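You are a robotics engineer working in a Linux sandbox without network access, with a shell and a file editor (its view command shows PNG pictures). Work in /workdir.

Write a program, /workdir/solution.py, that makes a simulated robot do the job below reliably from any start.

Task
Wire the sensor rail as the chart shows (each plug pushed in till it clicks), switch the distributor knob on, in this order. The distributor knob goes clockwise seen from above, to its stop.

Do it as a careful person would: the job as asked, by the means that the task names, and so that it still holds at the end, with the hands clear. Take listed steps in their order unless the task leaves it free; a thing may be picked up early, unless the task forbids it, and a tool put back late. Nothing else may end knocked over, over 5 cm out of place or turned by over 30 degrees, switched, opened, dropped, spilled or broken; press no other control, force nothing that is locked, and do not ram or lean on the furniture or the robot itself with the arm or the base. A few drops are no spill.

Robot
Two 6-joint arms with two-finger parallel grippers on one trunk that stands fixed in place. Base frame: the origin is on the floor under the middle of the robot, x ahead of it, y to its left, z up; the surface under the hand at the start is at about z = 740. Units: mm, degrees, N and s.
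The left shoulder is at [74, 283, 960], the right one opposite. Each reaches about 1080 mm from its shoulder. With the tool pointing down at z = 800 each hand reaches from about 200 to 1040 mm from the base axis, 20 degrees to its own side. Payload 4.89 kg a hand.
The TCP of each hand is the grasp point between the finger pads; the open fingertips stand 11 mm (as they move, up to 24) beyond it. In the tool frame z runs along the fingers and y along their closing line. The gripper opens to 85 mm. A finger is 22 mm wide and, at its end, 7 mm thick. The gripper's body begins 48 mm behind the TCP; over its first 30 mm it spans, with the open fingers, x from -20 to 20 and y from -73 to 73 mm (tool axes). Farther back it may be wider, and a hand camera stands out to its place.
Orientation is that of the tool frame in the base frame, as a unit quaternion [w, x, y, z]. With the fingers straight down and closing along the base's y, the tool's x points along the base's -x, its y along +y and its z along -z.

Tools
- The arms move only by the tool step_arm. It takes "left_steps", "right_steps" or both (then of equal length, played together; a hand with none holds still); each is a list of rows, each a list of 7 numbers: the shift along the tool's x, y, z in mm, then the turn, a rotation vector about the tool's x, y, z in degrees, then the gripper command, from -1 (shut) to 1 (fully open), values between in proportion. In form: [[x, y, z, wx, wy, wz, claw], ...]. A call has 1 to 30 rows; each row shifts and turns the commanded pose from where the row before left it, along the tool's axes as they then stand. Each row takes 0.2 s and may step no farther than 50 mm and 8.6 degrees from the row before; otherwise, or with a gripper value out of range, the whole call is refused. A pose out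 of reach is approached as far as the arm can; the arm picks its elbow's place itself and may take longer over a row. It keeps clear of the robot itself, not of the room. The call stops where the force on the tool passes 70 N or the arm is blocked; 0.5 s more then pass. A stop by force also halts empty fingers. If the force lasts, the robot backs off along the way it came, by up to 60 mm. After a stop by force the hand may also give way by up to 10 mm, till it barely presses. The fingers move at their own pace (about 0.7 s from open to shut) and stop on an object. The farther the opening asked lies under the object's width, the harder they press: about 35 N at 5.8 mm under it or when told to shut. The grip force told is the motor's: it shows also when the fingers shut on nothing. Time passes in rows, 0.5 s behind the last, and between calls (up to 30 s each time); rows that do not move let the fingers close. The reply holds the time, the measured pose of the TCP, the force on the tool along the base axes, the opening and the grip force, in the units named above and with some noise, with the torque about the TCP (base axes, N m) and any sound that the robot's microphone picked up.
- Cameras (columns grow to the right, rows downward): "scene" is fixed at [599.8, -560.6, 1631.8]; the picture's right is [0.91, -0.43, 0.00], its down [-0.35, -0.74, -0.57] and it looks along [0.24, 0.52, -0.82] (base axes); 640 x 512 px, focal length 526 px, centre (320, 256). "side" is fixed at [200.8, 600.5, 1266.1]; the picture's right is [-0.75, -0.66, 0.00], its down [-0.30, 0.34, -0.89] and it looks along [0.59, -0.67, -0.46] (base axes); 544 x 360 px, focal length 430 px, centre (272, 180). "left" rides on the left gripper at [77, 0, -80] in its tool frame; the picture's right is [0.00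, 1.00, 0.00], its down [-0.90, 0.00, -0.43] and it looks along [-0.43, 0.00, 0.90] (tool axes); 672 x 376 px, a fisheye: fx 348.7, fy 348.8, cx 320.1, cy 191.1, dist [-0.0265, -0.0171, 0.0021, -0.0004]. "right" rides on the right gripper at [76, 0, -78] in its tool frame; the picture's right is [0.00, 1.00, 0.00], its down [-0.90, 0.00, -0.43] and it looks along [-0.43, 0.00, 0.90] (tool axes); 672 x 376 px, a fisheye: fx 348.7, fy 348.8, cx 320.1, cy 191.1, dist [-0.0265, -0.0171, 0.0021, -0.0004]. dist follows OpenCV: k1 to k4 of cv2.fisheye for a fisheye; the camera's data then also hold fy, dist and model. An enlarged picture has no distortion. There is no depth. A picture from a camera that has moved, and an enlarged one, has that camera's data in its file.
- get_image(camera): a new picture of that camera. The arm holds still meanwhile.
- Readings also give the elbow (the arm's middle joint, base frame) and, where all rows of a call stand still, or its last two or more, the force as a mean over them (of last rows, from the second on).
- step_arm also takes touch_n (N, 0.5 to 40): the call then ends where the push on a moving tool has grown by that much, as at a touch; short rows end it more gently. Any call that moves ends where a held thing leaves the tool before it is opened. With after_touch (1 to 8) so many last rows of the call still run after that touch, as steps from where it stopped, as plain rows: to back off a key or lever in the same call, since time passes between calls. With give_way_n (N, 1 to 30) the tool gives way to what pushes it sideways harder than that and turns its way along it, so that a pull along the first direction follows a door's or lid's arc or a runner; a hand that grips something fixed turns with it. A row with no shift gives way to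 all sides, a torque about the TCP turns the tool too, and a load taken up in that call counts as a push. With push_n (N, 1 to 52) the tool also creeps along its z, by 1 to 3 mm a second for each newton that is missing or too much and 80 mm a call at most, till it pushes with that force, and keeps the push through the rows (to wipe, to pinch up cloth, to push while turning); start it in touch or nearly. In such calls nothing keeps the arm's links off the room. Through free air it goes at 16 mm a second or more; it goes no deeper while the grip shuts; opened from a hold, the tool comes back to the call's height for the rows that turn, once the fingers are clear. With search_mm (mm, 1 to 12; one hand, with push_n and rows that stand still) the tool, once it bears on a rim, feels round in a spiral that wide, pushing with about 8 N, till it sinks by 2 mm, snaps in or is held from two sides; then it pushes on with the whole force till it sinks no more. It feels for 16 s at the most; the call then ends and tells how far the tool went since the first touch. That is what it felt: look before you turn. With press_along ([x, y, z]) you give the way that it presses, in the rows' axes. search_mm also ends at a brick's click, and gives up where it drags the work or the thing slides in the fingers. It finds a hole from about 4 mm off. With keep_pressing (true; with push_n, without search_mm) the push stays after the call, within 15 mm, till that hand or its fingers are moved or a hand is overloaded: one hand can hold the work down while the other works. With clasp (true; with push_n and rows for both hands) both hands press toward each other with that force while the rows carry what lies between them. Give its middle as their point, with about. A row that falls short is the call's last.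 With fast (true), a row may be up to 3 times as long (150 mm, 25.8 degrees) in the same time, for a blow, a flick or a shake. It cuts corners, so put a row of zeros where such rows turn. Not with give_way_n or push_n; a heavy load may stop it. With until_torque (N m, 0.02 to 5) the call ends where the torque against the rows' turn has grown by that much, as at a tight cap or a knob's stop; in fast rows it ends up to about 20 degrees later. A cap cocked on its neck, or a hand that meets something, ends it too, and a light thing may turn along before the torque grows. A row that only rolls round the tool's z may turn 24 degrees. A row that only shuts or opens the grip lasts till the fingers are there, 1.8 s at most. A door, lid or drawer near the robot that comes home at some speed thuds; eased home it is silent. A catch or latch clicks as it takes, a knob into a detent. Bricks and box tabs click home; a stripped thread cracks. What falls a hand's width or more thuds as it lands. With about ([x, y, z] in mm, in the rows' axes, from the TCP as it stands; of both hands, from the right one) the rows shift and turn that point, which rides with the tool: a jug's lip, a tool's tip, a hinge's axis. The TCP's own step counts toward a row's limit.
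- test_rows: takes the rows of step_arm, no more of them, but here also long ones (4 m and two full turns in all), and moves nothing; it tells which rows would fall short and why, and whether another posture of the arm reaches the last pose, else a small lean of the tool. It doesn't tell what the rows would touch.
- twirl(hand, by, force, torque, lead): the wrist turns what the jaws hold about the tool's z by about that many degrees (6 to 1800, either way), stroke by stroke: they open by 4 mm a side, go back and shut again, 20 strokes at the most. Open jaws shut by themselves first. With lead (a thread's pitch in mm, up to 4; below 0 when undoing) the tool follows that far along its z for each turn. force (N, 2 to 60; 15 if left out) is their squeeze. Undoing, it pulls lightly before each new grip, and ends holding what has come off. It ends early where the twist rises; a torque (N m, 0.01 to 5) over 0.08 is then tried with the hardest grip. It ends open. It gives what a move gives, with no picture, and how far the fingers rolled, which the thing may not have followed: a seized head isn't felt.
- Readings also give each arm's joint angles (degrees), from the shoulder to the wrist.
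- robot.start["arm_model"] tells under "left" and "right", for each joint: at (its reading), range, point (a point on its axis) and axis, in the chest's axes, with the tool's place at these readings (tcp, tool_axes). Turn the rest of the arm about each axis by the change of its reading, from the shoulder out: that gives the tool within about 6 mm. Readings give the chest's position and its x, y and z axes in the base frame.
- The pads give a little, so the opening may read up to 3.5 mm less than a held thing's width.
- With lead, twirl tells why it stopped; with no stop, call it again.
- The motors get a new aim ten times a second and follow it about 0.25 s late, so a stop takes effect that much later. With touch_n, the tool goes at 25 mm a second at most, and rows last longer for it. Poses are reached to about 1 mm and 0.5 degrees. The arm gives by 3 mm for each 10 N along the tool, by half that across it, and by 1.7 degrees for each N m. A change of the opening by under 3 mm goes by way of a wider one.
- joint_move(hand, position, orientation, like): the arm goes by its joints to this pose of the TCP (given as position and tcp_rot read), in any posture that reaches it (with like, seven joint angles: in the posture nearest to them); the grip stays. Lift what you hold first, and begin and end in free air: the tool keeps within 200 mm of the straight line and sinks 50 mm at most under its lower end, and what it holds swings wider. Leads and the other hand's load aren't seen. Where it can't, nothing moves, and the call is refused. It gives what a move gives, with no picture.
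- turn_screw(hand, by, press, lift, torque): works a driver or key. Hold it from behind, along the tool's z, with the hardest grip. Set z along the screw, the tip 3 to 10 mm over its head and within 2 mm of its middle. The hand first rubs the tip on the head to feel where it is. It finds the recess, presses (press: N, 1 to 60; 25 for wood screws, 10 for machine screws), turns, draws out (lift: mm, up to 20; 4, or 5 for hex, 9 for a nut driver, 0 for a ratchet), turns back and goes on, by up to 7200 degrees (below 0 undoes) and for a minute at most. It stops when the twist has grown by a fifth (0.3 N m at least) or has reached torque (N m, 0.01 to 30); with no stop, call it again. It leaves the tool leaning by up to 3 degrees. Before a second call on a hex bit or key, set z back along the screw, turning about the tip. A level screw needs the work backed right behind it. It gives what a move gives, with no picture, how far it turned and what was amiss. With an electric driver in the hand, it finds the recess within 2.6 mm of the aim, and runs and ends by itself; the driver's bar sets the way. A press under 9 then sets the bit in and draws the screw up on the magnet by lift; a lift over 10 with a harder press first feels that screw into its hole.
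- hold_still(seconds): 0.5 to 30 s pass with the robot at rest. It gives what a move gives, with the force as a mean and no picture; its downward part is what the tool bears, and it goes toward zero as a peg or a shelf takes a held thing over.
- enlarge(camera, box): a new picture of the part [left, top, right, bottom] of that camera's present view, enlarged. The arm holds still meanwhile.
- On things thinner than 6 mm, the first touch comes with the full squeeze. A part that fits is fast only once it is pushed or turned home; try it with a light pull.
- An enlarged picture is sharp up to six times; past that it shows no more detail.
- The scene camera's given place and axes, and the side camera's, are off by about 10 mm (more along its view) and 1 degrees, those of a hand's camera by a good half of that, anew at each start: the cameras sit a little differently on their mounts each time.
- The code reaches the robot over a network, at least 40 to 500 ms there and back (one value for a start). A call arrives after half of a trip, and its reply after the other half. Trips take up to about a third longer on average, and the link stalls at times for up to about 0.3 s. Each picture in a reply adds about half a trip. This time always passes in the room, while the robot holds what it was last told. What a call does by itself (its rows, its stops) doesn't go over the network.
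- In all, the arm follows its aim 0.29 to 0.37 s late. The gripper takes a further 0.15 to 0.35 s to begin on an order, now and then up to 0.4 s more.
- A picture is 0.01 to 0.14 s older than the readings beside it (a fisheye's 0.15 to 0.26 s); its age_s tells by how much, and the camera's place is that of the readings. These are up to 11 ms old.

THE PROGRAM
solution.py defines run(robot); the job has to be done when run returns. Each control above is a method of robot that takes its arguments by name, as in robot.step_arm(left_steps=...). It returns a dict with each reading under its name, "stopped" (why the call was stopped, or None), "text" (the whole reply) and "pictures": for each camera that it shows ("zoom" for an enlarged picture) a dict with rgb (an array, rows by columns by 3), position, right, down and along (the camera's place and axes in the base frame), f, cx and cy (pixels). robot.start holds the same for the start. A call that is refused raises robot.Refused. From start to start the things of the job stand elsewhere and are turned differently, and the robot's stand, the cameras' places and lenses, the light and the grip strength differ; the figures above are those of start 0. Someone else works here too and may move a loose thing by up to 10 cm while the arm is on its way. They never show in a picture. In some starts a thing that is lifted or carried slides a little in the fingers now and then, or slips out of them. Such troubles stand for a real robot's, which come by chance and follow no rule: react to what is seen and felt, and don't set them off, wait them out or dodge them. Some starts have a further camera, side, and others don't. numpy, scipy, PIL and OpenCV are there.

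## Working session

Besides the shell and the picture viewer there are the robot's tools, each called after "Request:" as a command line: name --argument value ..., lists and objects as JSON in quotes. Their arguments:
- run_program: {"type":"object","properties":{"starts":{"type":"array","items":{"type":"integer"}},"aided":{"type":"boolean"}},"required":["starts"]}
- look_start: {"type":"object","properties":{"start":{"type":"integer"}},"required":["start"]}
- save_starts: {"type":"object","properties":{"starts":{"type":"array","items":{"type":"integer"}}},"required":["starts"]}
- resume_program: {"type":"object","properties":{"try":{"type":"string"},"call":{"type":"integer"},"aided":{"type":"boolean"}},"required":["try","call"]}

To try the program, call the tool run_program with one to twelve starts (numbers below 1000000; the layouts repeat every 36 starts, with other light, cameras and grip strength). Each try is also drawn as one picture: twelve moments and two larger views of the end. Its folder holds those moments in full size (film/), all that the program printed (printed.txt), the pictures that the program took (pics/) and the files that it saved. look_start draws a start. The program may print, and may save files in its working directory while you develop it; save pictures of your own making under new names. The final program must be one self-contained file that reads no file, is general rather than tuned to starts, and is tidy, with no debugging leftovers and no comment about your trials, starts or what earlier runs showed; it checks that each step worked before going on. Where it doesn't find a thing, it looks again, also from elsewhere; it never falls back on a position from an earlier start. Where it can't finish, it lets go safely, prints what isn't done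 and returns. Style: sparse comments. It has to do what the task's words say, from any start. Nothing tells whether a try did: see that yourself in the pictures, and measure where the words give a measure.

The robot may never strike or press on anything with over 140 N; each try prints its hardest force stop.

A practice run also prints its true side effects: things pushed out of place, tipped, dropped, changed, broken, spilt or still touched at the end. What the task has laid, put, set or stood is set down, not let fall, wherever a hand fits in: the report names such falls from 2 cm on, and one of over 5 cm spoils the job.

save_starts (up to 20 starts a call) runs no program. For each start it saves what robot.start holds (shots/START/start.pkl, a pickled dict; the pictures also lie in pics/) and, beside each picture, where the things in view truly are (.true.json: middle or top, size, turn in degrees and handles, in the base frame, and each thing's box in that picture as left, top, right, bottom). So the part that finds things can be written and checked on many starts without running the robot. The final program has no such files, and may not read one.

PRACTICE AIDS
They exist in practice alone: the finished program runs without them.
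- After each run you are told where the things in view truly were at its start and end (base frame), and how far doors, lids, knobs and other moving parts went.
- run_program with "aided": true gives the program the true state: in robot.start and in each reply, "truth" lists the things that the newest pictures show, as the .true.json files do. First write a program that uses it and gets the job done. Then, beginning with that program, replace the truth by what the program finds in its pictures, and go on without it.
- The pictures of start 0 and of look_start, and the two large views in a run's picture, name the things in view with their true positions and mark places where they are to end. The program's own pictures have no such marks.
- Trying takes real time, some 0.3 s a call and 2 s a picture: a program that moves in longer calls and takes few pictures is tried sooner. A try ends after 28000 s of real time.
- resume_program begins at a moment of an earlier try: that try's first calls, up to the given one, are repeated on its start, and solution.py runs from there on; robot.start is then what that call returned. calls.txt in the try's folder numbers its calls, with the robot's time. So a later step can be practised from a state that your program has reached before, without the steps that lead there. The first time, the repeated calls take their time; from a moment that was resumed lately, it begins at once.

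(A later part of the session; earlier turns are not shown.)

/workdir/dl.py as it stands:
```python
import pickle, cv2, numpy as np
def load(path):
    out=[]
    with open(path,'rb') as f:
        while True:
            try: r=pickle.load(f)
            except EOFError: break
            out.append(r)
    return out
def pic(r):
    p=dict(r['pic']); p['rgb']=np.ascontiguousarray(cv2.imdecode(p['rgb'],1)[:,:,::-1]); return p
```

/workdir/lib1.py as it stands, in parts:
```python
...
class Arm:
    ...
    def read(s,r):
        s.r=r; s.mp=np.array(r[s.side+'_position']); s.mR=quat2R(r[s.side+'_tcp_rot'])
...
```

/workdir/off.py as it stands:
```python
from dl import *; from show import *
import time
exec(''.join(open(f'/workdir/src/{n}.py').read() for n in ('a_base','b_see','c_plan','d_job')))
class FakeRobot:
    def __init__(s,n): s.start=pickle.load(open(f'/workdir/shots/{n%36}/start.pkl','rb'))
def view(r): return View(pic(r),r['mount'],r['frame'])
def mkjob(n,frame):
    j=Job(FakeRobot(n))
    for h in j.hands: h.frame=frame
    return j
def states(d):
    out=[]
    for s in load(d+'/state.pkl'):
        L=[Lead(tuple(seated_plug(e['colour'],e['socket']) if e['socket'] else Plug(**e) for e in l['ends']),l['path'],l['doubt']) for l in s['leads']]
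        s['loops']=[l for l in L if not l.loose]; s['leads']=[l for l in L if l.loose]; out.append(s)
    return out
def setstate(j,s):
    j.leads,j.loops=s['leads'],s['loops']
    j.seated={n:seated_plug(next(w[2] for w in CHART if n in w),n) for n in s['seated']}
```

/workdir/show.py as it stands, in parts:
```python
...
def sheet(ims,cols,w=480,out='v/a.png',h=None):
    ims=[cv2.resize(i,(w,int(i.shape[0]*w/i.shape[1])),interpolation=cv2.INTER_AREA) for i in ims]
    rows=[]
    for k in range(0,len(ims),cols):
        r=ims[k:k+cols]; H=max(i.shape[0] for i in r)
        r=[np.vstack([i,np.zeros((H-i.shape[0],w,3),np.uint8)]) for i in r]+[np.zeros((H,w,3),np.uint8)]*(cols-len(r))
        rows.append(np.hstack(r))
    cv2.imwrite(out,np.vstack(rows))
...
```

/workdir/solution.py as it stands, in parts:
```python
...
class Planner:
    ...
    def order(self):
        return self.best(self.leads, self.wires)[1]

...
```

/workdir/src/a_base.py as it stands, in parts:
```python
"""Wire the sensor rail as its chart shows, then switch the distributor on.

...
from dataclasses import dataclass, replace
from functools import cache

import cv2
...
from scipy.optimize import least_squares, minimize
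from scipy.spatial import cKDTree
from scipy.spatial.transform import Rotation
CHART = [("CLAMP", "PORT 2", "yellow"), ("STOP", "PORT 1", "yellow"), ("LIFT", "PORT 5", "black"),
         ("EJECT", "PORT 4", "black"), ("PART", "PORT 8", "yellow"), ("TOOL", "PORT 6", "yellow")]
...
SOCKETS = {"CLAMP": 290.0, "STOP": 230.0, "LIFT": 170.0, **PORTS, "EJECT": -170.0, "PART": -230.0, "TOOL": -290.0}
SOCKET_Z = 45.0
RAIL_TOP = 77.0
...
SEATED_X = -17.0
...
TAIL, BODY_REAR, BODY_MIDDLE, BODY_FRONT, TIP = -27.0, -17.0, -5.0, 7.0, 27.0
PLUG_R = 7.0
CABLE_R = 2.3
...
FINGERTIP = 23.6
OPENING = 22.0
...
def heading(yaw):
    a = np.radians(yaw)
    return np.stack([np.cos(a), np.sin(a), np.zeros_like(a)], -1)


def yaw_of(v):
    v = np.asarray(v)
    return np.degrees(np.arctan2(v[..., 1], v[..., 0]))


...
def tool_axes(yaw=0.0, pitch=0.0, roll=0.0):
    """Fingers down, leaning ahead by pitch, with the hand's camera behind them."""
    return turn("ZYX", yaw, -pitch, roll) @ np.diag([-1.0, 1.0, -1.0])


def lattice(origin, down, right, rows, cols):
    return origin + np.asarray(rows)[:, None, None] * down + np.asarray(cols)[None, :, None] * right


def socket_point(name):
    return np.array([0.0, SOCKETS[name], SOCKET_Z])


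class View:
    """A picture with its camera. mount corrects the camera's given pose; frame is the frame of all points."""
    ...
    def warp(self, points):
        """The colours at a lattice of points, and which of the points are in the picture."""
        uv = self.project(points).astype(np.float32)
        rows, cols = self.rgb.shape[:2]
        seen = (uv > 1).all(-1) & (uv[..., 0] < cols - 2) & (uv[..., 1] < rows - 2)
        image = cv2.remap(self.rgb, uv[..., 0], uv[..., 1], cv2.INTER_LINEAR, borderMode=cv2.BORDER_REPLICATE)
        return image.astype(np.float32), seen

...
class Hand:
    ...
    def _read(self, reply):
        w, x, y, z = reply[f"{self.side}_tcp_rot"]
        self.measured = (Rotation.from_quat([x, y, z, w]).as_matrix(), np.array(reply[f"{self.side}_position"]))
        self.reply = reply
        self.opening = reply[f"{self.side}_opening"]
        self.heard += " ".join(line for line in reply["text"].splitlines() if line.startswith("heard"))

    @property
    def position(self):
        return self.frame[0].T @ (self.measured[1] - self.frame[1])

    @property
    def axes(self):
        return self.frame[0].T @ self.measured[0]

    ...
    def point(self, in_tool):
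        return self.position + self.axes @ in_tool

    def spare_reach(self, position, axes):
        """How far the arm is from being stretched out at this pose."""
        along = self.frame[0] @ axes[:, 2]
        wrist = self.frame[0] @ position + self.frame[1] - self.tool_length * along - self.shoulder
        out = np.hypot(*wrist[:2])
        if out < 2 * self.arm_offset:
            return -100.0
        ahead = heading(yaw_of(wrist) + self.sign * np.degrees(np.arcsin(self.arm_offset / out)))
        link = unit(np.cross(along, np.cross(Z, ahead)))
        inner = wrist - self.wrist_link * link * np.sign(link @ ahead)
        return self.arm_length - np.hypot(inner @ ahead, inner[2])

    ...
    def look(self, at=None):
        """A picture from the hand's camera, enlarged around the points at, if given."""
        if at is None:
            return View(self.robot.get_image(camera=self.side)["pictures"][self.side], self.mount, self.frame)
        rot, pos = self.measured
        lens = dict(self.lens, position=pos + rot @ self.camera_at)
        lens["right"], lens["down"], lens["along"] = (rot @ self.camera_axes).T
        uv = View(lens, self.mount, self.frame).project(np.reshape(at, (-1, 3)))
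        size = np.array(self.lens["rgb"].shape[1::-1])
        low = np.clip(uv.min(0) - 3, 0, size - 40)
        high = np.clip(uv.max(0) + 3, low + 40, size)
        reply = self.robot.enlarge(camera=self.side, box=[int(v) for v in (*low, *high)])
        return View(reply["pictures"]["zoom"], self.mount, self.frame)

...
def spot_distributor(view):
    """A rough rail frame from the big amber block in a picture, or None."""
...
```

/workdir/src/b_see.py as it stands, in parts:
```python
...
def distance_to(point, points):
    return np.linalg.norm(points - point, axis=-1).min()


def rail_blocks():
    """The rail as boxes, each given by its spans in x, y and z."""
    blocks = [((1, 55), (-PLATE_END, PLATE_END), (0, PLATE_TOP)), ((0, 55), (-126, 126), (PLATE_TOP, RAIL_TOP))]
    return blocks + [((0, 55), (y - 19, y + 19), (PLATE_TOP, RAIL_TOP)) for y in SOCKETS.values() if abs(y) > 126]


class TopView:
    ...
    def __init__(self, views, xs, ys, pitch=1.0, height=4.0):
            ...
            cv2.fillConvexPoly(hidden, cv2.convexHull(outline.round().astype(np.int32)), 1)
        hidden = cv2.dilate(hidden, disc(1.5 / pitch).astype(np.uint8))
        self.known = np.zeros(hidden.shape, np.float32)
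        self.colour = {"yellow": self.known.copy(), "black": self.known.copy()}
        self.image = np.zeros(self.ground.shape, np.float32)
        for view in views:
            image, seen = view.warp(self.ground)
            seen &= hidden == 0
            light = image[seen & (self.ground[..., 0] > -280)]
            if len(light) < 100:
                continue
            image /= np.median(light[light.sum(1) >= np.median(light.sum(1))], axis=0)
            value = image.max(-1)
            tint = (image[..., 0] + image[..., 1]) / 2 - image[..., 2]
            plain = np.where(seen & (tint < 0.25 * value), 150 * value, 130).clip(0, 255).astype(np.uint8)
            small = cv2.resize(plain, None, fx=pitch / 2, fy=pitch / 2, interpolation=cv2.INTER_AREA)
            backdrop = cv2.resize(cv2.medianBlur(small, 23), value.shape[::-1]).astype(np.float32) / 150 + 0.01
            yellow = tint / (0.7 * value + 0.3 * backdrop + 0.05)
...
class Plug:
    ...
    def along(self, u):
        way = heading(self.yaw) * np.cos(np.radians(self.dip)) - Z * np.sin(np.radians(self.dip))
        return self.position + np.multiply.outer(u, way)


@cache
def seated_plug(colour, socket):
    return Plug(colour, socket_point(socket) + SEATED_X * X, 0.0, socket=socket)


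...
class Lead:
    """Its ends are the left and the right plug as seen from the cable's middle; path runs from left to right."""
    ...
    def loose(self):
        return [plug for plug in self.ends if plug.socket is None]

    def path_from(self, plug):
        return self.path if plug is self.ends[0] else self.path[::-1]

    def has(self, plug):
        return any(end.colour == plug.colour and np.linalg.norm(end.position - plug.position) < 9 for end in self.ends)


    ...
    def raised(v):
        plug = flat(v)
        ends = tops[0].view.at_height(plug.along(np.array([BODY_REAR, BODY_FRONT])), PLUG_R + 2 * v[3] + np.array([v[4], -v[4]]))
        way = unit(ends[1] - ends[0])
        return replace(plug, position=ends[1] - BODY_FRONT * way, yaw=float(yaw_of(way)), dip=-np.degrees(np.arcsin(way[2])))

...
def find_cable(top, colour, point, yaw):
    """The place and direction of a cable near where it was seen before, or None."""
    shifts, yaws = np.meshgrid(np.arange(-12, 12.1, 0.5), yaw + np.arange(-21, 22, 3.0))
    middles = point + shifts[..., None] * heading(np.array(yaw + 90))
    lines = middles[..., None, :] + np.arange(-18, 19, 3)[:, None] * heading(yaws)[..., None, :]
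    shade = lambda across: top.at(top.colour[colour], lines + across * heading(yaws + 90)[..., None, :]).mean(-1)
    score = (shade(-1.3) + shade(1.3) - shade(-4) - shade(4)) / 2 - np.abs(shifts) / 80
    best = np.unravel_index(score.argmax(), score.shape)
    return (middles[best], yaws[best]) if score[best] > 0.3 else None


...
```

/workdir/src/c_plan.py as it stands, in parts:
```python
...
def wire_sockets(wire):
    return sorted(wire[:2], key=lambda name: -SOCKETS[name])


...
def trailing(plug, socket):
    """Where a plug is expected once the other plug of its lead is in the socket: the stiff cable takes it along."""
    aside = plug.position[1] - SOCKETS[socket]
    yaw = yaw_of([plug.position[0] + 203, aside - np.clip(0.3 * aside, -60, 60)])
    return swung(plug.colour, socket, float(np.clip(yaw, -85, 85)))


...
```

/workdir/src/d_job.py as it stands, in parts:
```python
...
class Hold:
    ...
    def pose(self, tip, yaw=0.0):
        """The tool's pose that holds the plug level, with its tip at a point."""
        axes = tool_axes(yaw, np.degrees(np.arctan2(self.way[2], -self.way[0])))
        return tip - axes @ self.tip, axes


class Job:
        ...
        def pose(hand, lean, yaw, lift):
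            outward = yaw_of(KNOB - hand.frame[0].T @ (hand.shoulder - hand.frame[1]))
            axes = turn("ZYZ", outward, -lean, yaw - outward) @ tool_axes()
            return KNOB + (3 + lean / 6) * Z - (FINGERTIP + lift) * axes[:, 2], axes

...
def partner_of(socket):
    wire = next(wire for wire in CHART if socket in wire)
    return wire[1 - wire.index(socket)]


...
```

View /workdir/v/a.png

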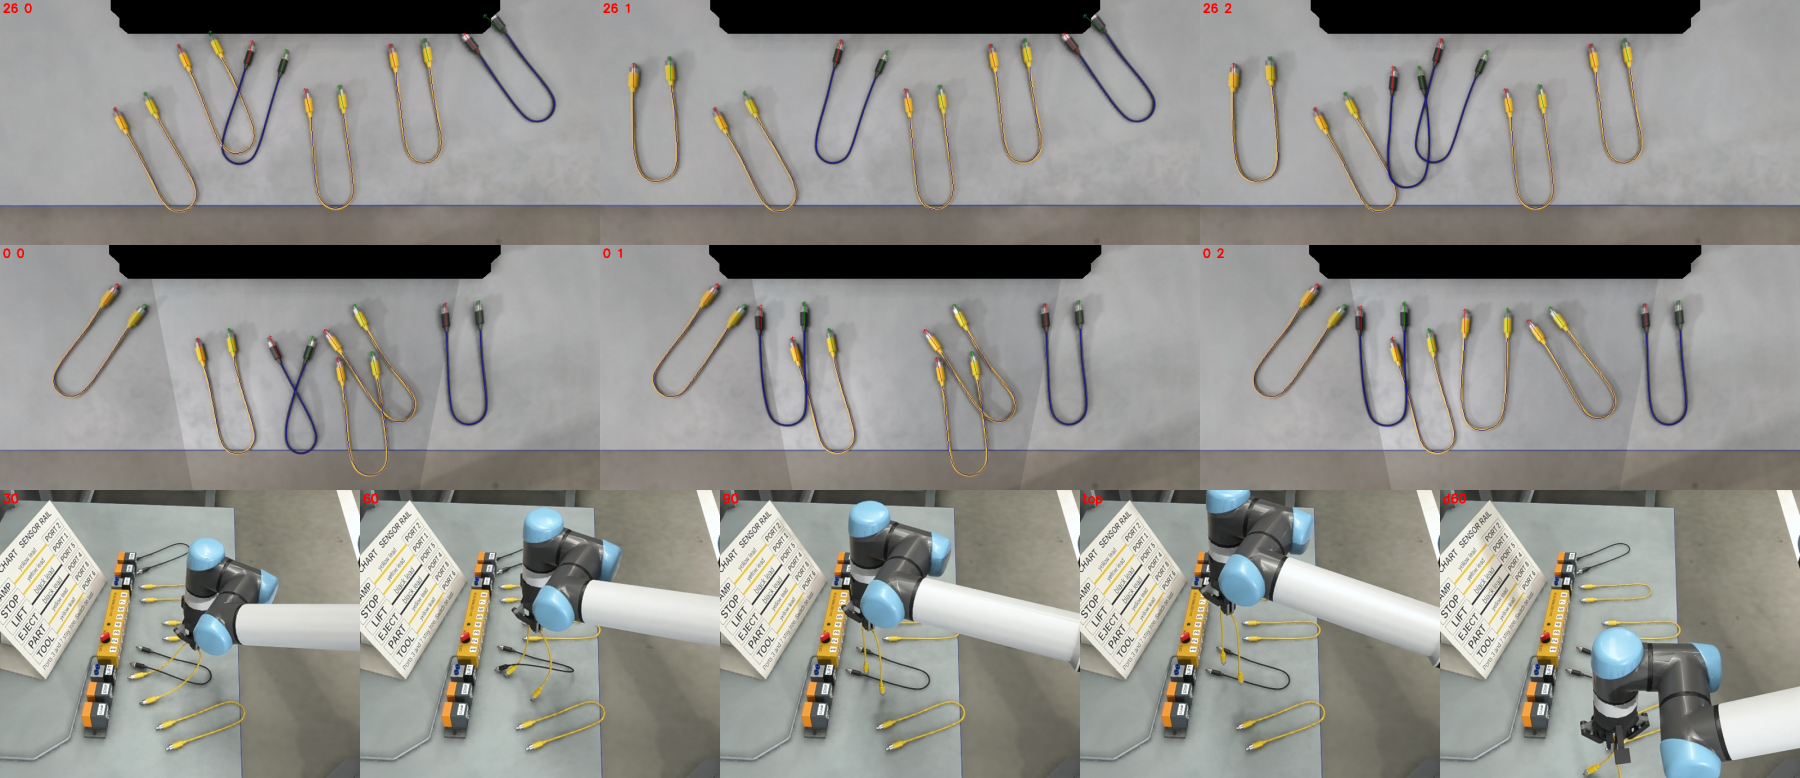

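```bash
cd /workdir && cat > t9.py <<'E'
from off import *
import json,glob
rows=[]
for s in range(36):
    T={}
    for f in glob.glob(f'shots/{s}/pics/*.true.json')+glob.glob(f'shots/{s}/*.true.json'):
        d=json.load(open(f))
        for t in (d if isinstance(d,list) else d.get('things',d.get('truth',[]))): T[(t['name'],tuple(np.round(t.get('centre',t.get('top',[0])))))]=t
    if s==0: print({k[0] for k in T})
    rail=[k[1] for k in T if 'distributor' in k[0] or 'rail' in k[0]]
    P=np.array([k[1] for k in T if 'plug' in k[0]]); M=np.array([k[1] for k in T if k[0].endswith('lead')])
    print(s,[int(v) for v in rail[0][:2]] if rail else None,'lead mid x',int(M[:,0].min()),int(M[:,0].max()),'y',int(M[:,1].min()),int(M[:,1].max()),end=' | ' if s%2==0 else '\n')
for d in sorted(glob.glob('runs/009_*')+glob.glob('runs/011_*')):
    try: S=states(d)
    except Exception as e: print(d,e); continue
    for a,b in zip(S,S[1:]):
        new=set(b['seated'])-set(a['seated'])
        if len(new)!=1: continue
        n=new.pop()
        if partner_of(n) in b['seated']: continue
        half=[l for l in b['leads'] if any(e.socket==n for e in l.ends)]
        gone=[l for l in a['leads'] if len(l.loose)==2 and half and l.colour==half[0].colour and sum(any(m.has(e) for m in b['leads'] if m is not half[0]) for e in l.ends)==0]
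        if not half or len(gone)!=1: continue
        k=wire_sockets(next(w for w in CHART if n in w)).index(n); sg=1-2*k
        f,p,q=gone[0].ends[k],gone[0].ends[1-k],half[0].loose[0]; y=SOCKETS[n]
        g=lambda e:(int(e.position[0]),int(sg*(y-e.position[1])),int(-sg*e.yaw))
        print(d[5:],n.ljust(6),'first',g(f),'partner',g(p),'->',g(q),'model',g(trailing(p,n)))
E
python t9.py
```

```text
{'black lead', 'yellow lead', 'black plug', 'yellow plug'}
0 None lead mid x 554 691 y -347 352 | 1 None lead mid x 644 788 y -631 129
2 None lead mid x 572 708 y -358 281 | 3 None lead mid x 590 736 y -427 213
4 None lead mid x 511 665 y -507 135 | 5 None lead mid x 588 677 y -337 261
6 None lead mid x 551 704 y -380 192 | 7 None lead mid x 528 603 y -453 216
8 None lead mid x 603 704 y -335 311 | 9 None lead mid x 499 601 y -405 224
10 None lead mid x 563 636 y -430 204 | 11 None lead mid x 490 641 y -471 155
12 None lead mid x 617 703 y -341 368 | 13 None lead mid x 635 736 y -383 211
14 None lead mid x 473 607 y -460 221 | 15 None lead mid x 561 652 y -387 370
16 None lead mid x 572 689 y -329 168 | 17 None lead mid x 406 545 y -490 242
18 None lead mid x 295 384 y -312 256 | 19 None lead mid x 619 747 y -438 144
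20 None lead mid x 588 705 y -356 370 | 21 None lead mid x 528 637 y -499 251
22 None lead mid x 585 694 y -338 358 | 23 None lead mid x 497 600 y -595 171
24 None lead mid x 531 681 y -306 223 | 25 None lead mid x 641 740 y -368 272
26 None lead mid x 636 796 y -549 103 | 27 None lead mid x 504 620 y -496 221
28 None lead mid x 561 705 y -440 159 | 29 None lead mid x 585 725 y -298 325
30 None lead mid x 615 751 y -370 269 | 31 None lead mid x 426 628 y -273 399
32 None lead mid x 559 633 y -530 312 | 33 None lead mid x 545 588 y -399 266
34 None lead mid x 540 646 y -399 249 | 35 None lead mid x 512 638 y -390 180
009_start0 PORT 1 first (-121, 29, 12) partner (-137, 87, 12) -> (-206, 258, 96) model (-63, 169, 42)
009_start0 LIFT   first (-133, 177, 12) partner (-133, 116, -24) -> (-81, 70, 48) model (-79, 184, 49)
009_start0 PORT 4 first (-75, 271, 0) partner (-69, 333, 0) -> (-156, 290, 84) model (-119, 210, 63)
009_start26 PART   first (-37, 8, 12) partner (-47, 70, 12) -> (-20, 39, -12) model (-21, 74, 17)
009_start26 PORT 1 first (-22, 58, 24) partner (-48, 116, 24) -> (-18, 98, 24) model (-34, 115, 27)
009_start26 TOOL   first (-123, 223, 12) partner (-129, 285, 12) -> (-152, 271, 72) model (-143, 220, 71)
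009_start26 LIFT   first (-64, 143, 36) partner (-80, 181, 36) -> (-76, 179, 36) model (-71, 176, 46)
011_start0 STOP   first (-137, 40, -12) partner (-119, 95, -12) -> (-79, 178, 48) model (-55, 158, 38)
011_start0 PORT 2 first (-73, 232, -36) partner (-35, 282, -36) -> (-19, 216, 36) model (-88, 191, 52)
011_start0 PART   first (-72, 130, 24) partner (-118, 179, 36) -> (-81, 203, 48) model (-97, 197, 56)
011_start0 LIFT   first (-76, 428, -24) partner (-86, 574, 12) -> (-119, 298, 72) model (-160, 225, 77)
011_start0 TOOL   first (-157, 246, 0) partner (-166, 292, 24) -> (-158, 240, 60) model (-173, 227, 80)
011_start0 EJECT  first (-179, 86, 0) partner (-211, 163, 48) -> (-190, 136, 108) model (-186, 229, 85)
011_start18 PART   first (-164, 37, -24) partner (-102, 90, -24) -> (-68, 106, 24) model (-42, 133, 32)
011_start18 PORT 1 first (-175, 36, -24) partner (-168, 79, -24) -> (-133, 137, 48) model (-102, 201, 57)
011_start18 LIFT   first (-56, 147, -12) partner (-24, 206, -12) -> (-22, 197, 24) model (-56, 160, 39)
011_start2 TOOL   first (-122, 99, 36) partner (-154, 153, 36) -> (-136, 147, 60) model (-125, 213, 65)
011_start2 PART   first (-147, 214, 0) partner (-149, 275, 0) -> (-157, 284, 72) model (-157, 224, 76)
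011_start2 STOP   first (-26, 7, 0) partner (-28, 70, 0) -> (-26, 68, 0) model (-20, 67, 15)
011_start2 LIFT   first (-139, 91, -72) partner (-17, 159, -36) -> (-10, 170, -48) model (-40, 128, 30)
011_start2 PORT 4 first (-88, 309, -24) partner (-20, 371, -24) -> (-98, 295, 60) model (-106, 203, 59)
011_start2 PORT 2 first (-86, 194, 12) partner (-94, 256, 12) -> (-73, 233, 48) model (-110, 206, 60)
011_start26 PART   first (-36, 8, 12) partner (-46, 69, 12) -> (-18, 33, -12) model (-21, 73, 17)
011_start26 TOOL   first (-121, 223, 12) partner (-127, 285, 12) -> (-107, 259, 48) model (-142, 220, 71)
011_start26 EJECT  first (-58, 210, -12) partner (-40, 270, -12) -> (-24, 285, 48) model (-86, 190, 52)
011_start26 STOP   first (-141, 109, -72) partner (-114, 115, -84) -> (-8, 108, -60) model (-62, 168, 42)
011_start26 PORT 2 first (-132, 205, 24) partner (-160, 261, 24) -> (-104, 219, 60) model (-163, 225, 77)
011_start26 LIFT   first (-88, 461, -36) partner (-4, 524, -24) -> (-161, 294, 96) model (-128, 214, 66)
```

```bash
cd /workdir && cat > t10.py <<'E'
from off import *
import glob
ims=[]
for s in (0,1,2,4,5,9,12,17,18,23,26,31):
    st=pickle.load(open(f'shots/{s}/start.pkl','rb'))
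    best=None
    for cam in ('scene','side','right','left'):
        if cam in st['pictures']:
            fr=spot_distributor(View(st['pictures'][cam]))
            if fr is not None: best=fr; break
    if best is None: print(s,'none'); continue
    print(s,best[1].round(),round(float(yaw_of(best[0][:,0]))),end='; ')
    g=lattice(np.zeros(3),X,Y,np.arange(300,-420,-3.),np.arange(900,-900,-3.))
    acc=np.zeros(g.shape,np.float32)
    for cam in ('left','right','side','scene'):
        if cam in st['pictures']:
            v=View(st['pictures'][cam],frame=best); im,seen=v.warp(g); seen&=((g-v.eye)@v.axes[:,2])>50; acc[seen]=im[seen]
    im=np.ascontiguousarray(acc.astype(np.uint8))
    for y in (-700,-600,-500,500,600,700): cv2.line(im,((900-y)//3,200),((900-y)//3,240),(255,0,0),1)
    ims.append(lab(im,s))
sheet(ims,3,w=600)
E
python t10.py
```

```text
0 [ 852. -114.  740.] -4; 1 [ 846. -250.  740.] -3; 2 [831. -27. 740.] -2; 4 [ 806. -148.  740.] 1; 5 [ 817. -139.  740.] -2; 9 [ 783. -144.  740.] -2; 12 none
17 [ 675. -206.  740.] -2; 18 [515.  34. 740.] 4; 23 [ 719. -279.  740.] -5; 26 none
31 [747. -27. 740.] -2; 
```

View /workdir/v/a.png

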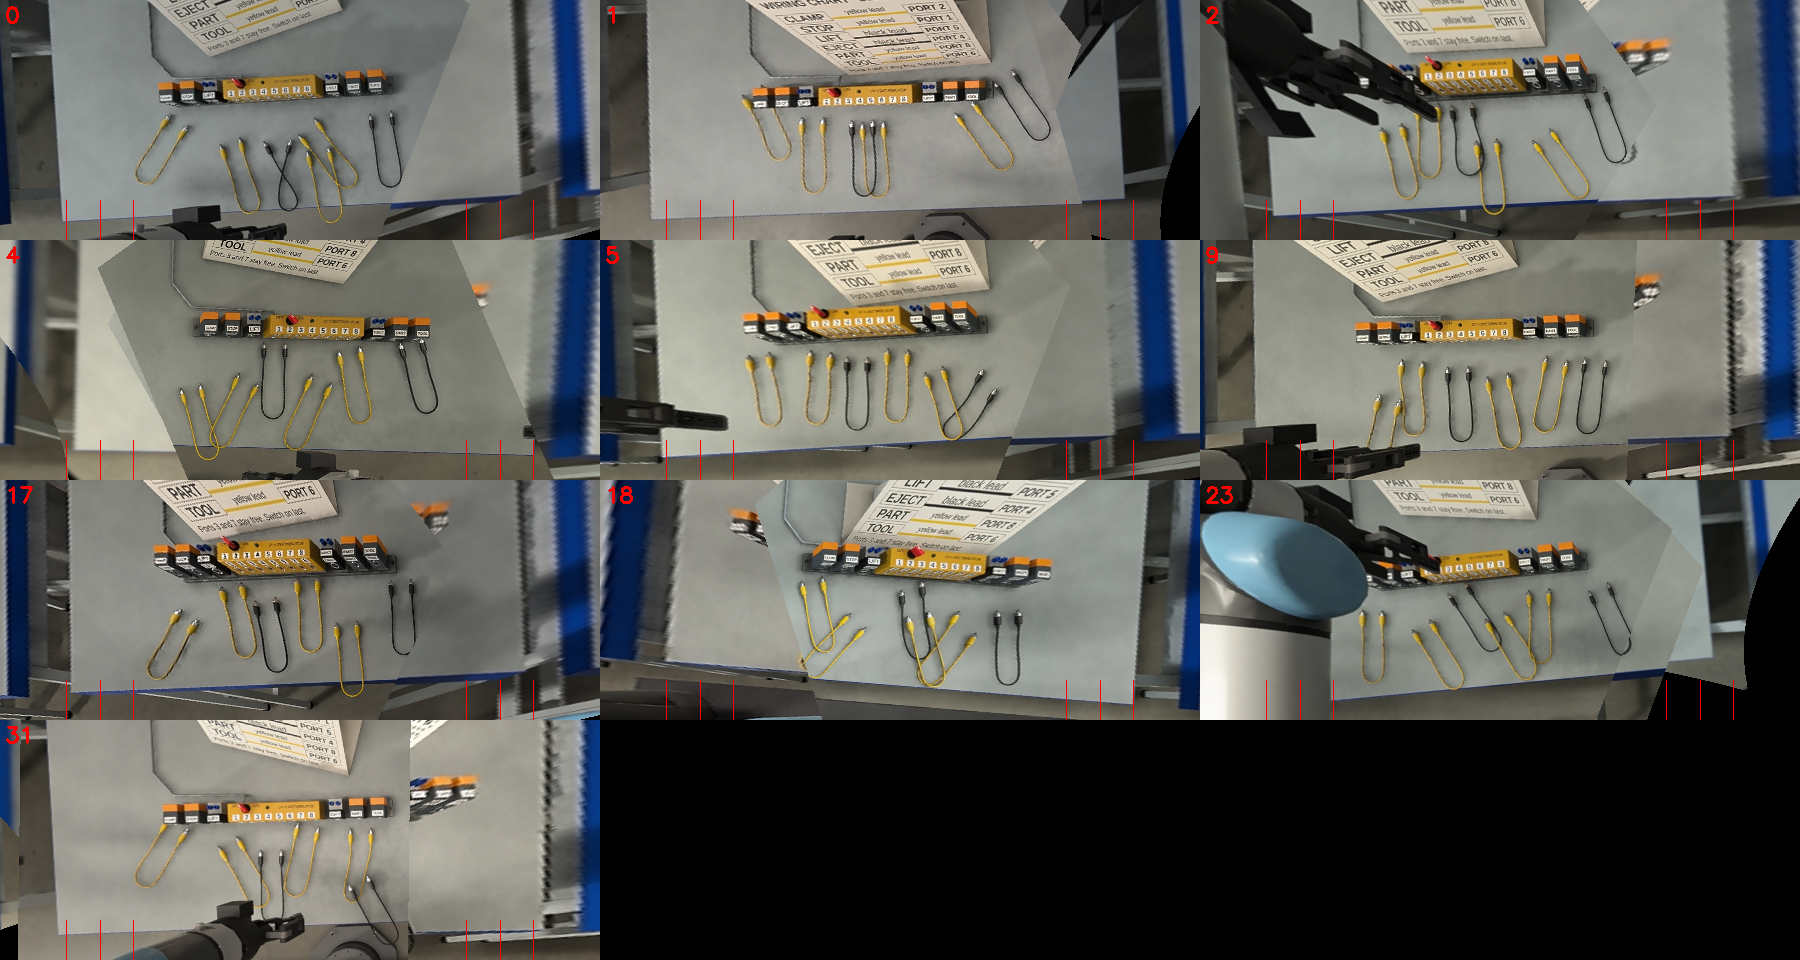

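```bash
cd /workdir && cp -r src src_v1 && cat > src/c_plan.py <<'E'


def grasp_pose(point, yaw, pitch=0.0):
    """The tool's pose with its fingertips on either side of the point: on the table, unless the point is raised."""
    axes = tool_axes(yaw, pitch)
    height = FINGERTIP * np.cos(np.radians(pitch)) + 11 * abs(np.sin(np.radians(pitch))) + max(0.0, point[2] - PLUG_R - 2)
    return point + axes[:, 2] * (height - point[2]) / axes[2, 2], axes


def gripper_gap(pose, points, opening=OPENING):
    """How far the nearest of the points is outside the gripper's outline, which takes in the room between the fingers."""
    x, y, z = ((points - pose[0]) @ pose[1]).T
    back = FINGERTIP - z
    half = opening / 2
    wide = np.interp(back, [6, 9, 38, 50, 95], [half + 6.5, half + 13.5, half + 13.5, half + 31, 68])
    deep = np.interp(back, [36, 40, 58, 62, 106, 110], [11, 14, 14, 20, 20, 56])
    return np.maximum(np.maximum(np.abs(y) - wide, np.abs(x) - deep), -back - 8).min(initial=99.0)


def crowding(pose, plugs=(), cables=(), opening=OPENING):
    """How much plugs and cables are in the way of a grasp: 0 not at all, 0.6 just touching, up to 1.3."""
    gaps = [gripper_gap(pose, plug.points, opening) - PLUG_R for plug in plugs]
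    gaps += [gripper_gap(pose, cable, opening) - CABLE_R for cable in cables]
    return float(np.clip(0.6 - min(gaps, default=99) / 15, 0, 1.3))


def outline(*groups):
    return ConvexHull(np.concatenate(groups)[:, :2]).equations


def depth_in(area, points):
    """How far the deepest of the points is inside a convex outline; below 0 if all are outside."""
    return -(points[:, :2] @ area[:, :2].T + area[:, 2]).max(1).min()


def polyline(corners, count):
    return np.concatenate([np.linspace(p, q, count, endpoint=False) for p, q in itertools.pairwise(corners)])


def wire_sockets(wire):
    return sorted(wire[:2], key=lambda name: -SOCKETS[name])


def partner_of(socket):
    wire = next(wire for wire in CHART if socket in wire)
    return wire[1 - wire.index(socket)]


@cache
def rail_points():
    points = [np.stack(np.meshgrid(*(np.linspace(a, b, int(b - a) // 7 + 2) for a, b in spans)), -1).reshape(-1, 3)
              for spans in rail_blocks() + [((20, 50), (60, 90), (RAIL_TOP, 98))]]
    return np.concatenate(points)


@cache
def finished(wire):
    """The loop that a wire is expected to make."""
    ends = tuple(seated_plug(wire[2], name) for name in wire_sockets(wire))
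    middle, tail = (ends[0].position + ends[1].position) / 2 * Y, SEATED_X + TAIL
    half = ends[0].position[1] - middle[1]
    apex = tail - 28 - np.sqrt(136 ** 2 - (half - 28) ** 2)
    leg = polyline([(tail, half, SOCKET_Z), (tail - 28, 0.93 * half, 42), (apex + 22, 32, 22), (apex + 6, 18, 15), (apex, 0, 15)], 12)
    return Lead(ends, np.concatenate([leg, leg[::-1] * [1, -1, 1]]) + middle)


@cache
def layouts(colour):
    """The ways in which a lead can be laid out afresh: as a U with its plugs toward the rail."""
    leads = []
    for x, y in itertools.product((-90.0, -135.0), np.arange(-540, 541, 20.0)):
        ends = tuple(Plug(colour, np.array([x, y + aside, PLUG_R]), 0.0) for aside in (34, -34))
        leg = polyline([(TAIL, 34, CABLE_R), (-175, 32, CABLE_R), (-198, 0, CABLE_R)], 15)
        leads.append(Lead(ends, np.concatenate([leg, leg[::-1] * [1, -1, 1]]) + [x, y, 0]))
    return leads


def swung(colour, socket, yaw):
    """The loose plug of a lead whose other plug is in the socket, with its half of the cable turned by yaw."""
    bend = np.array([-203, SOCKETS[socket] + np.clip(yaw, -40, 40), PLUG_R])
    return Plug(colour, bend + 190 * heading(np.array(yaw)), yaw)


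def trailing(plug, socket):
    """Where a plug is expected once the other plug of its lead is in the socket: the stiff cable pushes it ahead."""
    x, aside = min(plug.position[0] + 25, -20), plug.position[1] - SOCKETS[socket]
    aside = np.sign(aside) * np.clip(abs(aside), -1.3 * x, 290)
    return Plug(plug.colour, np.array([x, SOCKETS[socket] + aside, PLUG_R]), float(yaw_of([x + 215, 0.55 * aside])))


@cache
def usual_grasp(plug):
    return grasp_pose(plug.along(BODY_MIDDLE), plug.yaw, 15)


@cache
def crowded_by(plug, lead):
    return crowding(usual_grasp(plug), lead.ends, [lead.path])


@cache
def footprint(lead):
    return outline(lead.points)


@cache
def overlap(lead, other):
    """How much two leads would lie on each other: 0 well apart, about 1 just touching, up to 3."""
    depth = max(depth_in(footprint(lead), other.points), depth_in(footprint(other), lead.points))
    return float(np.clip(1.4 + depth / 14, 0, 3))


@cache
def hindrance(plug, wire):
    """What a finished wire costs a loose plug: it may be in the fingers' way, or enclose the plug."""
    enclosed = np.clip(0.5 + depth_in(footprint(finished(wire)), plug.position[None]) / 40, 0, 1)
    return max(crowded_by(plug, finished(wire)), 0.8 * enclosed)


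class Step:
    """A wire laid with a lead, beginning with the lead's end k."""

    def __init__(self, lead, k, wire, can_bring):
        self.lead, self.wire = lead, wire
        self.first, second = lead.ends[k], lead.ends[1 - k]
        self.socket = wire_sockets(wire)[k]
        self.later = trailing(second, self.socket)
        aside = (SOCKETS[self.socket] - second.position[1]) * (1 - 2 * k)
        crossed = min(distance_to(point, lead.path[-len(lead.path) // 3:]) for point in lead.path[:len(lead.path) // 3]) < 14
        self.effort = np.linalg.norm(self.first.position - socket_point(self.socket)) / 800 + 1.2 * crossed
        self.effort += np.clip((60 - aside) / 40, 0, 3) + max(0, aside - 290) / 60 + max(0, abs(self.first.yaw) - 55) / 40
        self.effort += 2 * crowding(usual_grasp(self.first), [second])
        if self.effort < 3:
            self.effort += 5 * (not can_bring(self.first, self.socket)) + 1.2 * (not can_bring(self.later, partner_of(self.socket)))
        self.area = outline(lead.points, finished(wire).points, self.later.points)
        self.hindered_by, self.blocked_by = cache(self._hindered_by), cache(self._blocked_by)

    def _hindered_by(self, wire):
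        on_plugs = hindrance(self.first, wire) + max(hindrance(plug, wire) for plug in (*self.lead.ends, self.later))
        return 1.3 * on_plugs + 0.1 * overlap(self.lead, finished(wire))

    def _blocked_by(self, lead):
        depth = depth_in(self.area, lead.points)
        if depth < -45:
            return 0.0
        return float(np.clip(0.8 + depth / 14, 0, 3)) + 2 * crowded_by(self.first, lead) + 1.5 * crowded_by(self.later, lead)

    def cost(self, wires):
        return self.effort + sum(self.hindered_by(wire) for wire in CHART if wire not in wires)


class Planner:
    """Chooses the order of the wires, their leads, and which leads are to be laid out afresh or put aside first."""

    def __init__(self, can_bring, can_lay):
        self.move_cost = 1.0
        self.step = cache(lambda lead, k, wire: Step(lead, k, wire, can_bring))
        self.spots = cache(lambda colour: [spot for spot in layouts(colour) if can_lay(spot)])
        self.fresh_steps = cache(self._fresh_steps)
        self.best = cache(self._best)

    def _fresh_steps(self, wire, wires):
        near = [spot for spot in self.spots(wire[2]) if abs(spot.middle[1] - finished(wire).middle[1]) < 200]
        options = sorted(((step.cost(wires), step) for step in (self.step(spot, k, wire) for spot in near for k in (0, 1))), key=itemgetter(0))
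        return [option for option in options[:24] if option[0] < options[0][0] + 0.7]

    def ways(self, source, wire, wires):
        """The steps that a lead can serve, with their costs. A source of None stands for a lead that was put aside."""
        for cost, step in self.fresh_steps(wire, wires):
            way = np.linalg.norm(source.middle - step.lead.middle) if source else 0.0
            yield cost + self.move_cost + way / 2000, step
        for k in (0, 1) if source else ():
            step = self.step(source, k, wire)
            yield step.cost(wires), step

    def _best(self, lying, wires, order):
        best = (99.0 * len(wires), ())
        for wire in order[:1] or wires:
            sources = [lead for lead in lying if lead.colour == wire[2]]
            if len(sources) < sum(other[2] == wire[2] for other in wires):
                sources.append(None)
            for source in sources:
                others = lying - {source}
                for cost, step in self.ways(source, wire, wires):
                    blocks = [step.blocked_by(lead) for lead in others]
                    cost += sum(min(block, self.move_cost) for block in blocks)
                    if cost < best[0]:
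                        aside = frozenset(lead for lead, block in zip(others, blocks) if block > self.move_cost)
                        rest, steps = self.best(others - aside, wires - {wire}, order[1:])
                        if cost + rest < best[0]:
                            best = (cost + rest, ((source, step, aside),) + steps)
        return best

    def plan(self, leads, wires, order=()):
        """The cost and the steps, each as (its lead as that lies now, step, leads to put aside before it)."""
        return self.best(frozenset(leads), frozenset(wires), tuple(order))

    def parking(self, lead, leads, wires, order, clash):
        """Places to put a lead aside, the best first. clash tells what speaks against a place right now."""
        spots = sorted(((clash(spot), spot) for spot in self.spots(lead.colour)), key=itemgetter(0))
        rated = [(cost + self.plan({*leads, spot} - {lead}, wires, order)[0] + np.linalg.norm(spot.middle - lead.middle) / 2000, spot)
                 for cost, spot in spots if cost < spots[0][0] + 1.5]
        return [spot for _, spot in sorted(rated, key=itemgetter(0))]
E
python - <<'E'
import re
p='/workdir/src/a_base.py'; s=open(p).read()
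s=s.replace("from functools import cache\n","from functools import cache, cached_property\nfrom operator import itemgetter\n").replace("import cKDTree","import ConvexHull")
s=s.replace("""        self.opening = reply[f"{self.side}_opening"]
        self.heard += " ".join(line for line in reply["text"].splitlines() if line.startswith("heard"))
""","""        self.opening = reply[f"{self.side}_opening"]
        self._listen(reply)

    def _listen(self, reply):
        self.heard += " ".join(line for line in reply["text"].splitlines() if line.startswith("heard"))
        return reply
""")
s=s.replace("""        \"\"\"How far the arm is from being stretched out at this pose.\"\"\"
        along = self.frame[0] @ axes[:, 2]
        wrist = self.frame[0] @ position + self.frame[1] - self.tool_length * along - self.shoulder
""","""        \"\"\"How far the arm is from being stretched out at this pose, or from meeting the trunk or the other arm.\"\"\"
        place, along = self.frame[0] @ position + self.frame[1], self.frame[0] @ axes[:, 2]
        room = min(place[0] - 220, self.sign * place[1] + 90 + 1.3 * max(0, place[0] - 290))
        wrist = place - self.tool_length * along - self.shoulder
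""")
s=s.replace("        return self.arm_length - np.hypot(inner @ ahead, inner[2])","        return min(room, self.arm_length - np.hypot(inner @ ahead, inner[2]))")
s=s.replace("""            return View(self.robot.get_image(camera=self.side)["pictures"][self.side], self.mount, self.frame)""","""            return View(self._listen(self.robot.get_image(camera=self.side))["pictures"][self.side], self.mount, self.frame)""")
s=s.replace("""        reply = self.robot.enlarge(camera=self.side, box=[int(v) for v in (*low, *high)])""","""        reply = self._listen(self.robot.enlarge(camera=self.side, box=[int(v) for v in (*low, *high)]))""")
open(p,'w').write(s)
p='/workdir/src/b_see.py'; s=open(p).read()
s=s.replace("""            light = image[seen & (self.ground[..., 0] > -280)]
""","""            light = image[seen & (self.ground[..., 0] > min(-280, xs[1] - 30))]
""")
s=s.replace("""        return self.position + np.multiply.outer(u, way)
""","""        return self.position + np.multiply.outer(u, way)

    @cached_property
    def points(self):
        return self.along(np.arange(BODY_REAR, TIP - 5, 4))
""")
s=s.replace("""    def path_from(self, plug):""","""    @cached_property
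    def points(self):
        return np.concatenate([self.path[::2], *(plug.points for plug in self.ends)])

    @cached_property
    def middle(self):
        return self.points.mean(0)

    def path_from(self, plug):""")
s=s.replace("np.arange(-18, 19, 3)[:, None]","np.arange(-12, 13, 2)[:, None]")
open(p,'w').write(s)
E
```

```text
(no output)
```

```bash
cd /workdir && wc -l src/*.py && grep -n "_listen\|room = \|ConvexHull\|cached_property" src/a_base.py src/b_see.py | cut -c1-170 && tail -5 src/c_plan.py | cut -c1-170 && diff -q src/d_job.py src_v1/d_job.py
```

```text
  392 src/a_base.py
  306 src/b_see.py
  203 src/c_plan.py
  390 src/d_job.py
   65 src/dev.py
   17 src/x_collect.py
   62 src/x_lift.py
   70 src/x_relay.py
 1505 total
src/a_base.py:8:from functools import cache, cached_property
src/a_base.py:15:from scipy.spatial import ConvexHull
src/a_base.py:148:        self._listen(reply)
src/a_base.py:150:    def _listen(self, reply):
src/a_base.py:176:        room = min(place[0] - 220, self.sign * place[1] + 90 + 1.3 * max(0, place[0] - 290))
src/a_base.py:250:            return View(self._listen(self.robot.get_image(camera=self.side))["pictures"][self.side], self.mount, self.frame)
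src/a_base.py:258:        reply = self._listen(self.robot.enlarge(camera=self.side, box=[int(v) for v in (*low, *high)]))
src/b_see.py:81:    @cached_property
src/b_see.py:200:    @cached_property
src/b_see.py:204:    @cached_property
        """Places to put a lead aside, the best first. clash tells what speaks against a place right now."""
        spots = sorted(((clash(spot), spot) for spot in self.spots(lead.colour)), key=itemgetter(0))
        rated = [(cost + self.plan({*leads, spot} - {lead}, wires, order)[0] + np.linalg.norm(spot.middle - lead.middle) / 2000, spot)
                 for cost, spot in spots if cost < spots[0][0] + 1.5]
        return [spot for _, spot in sorted(rated, key=itemgetter(0))]
```

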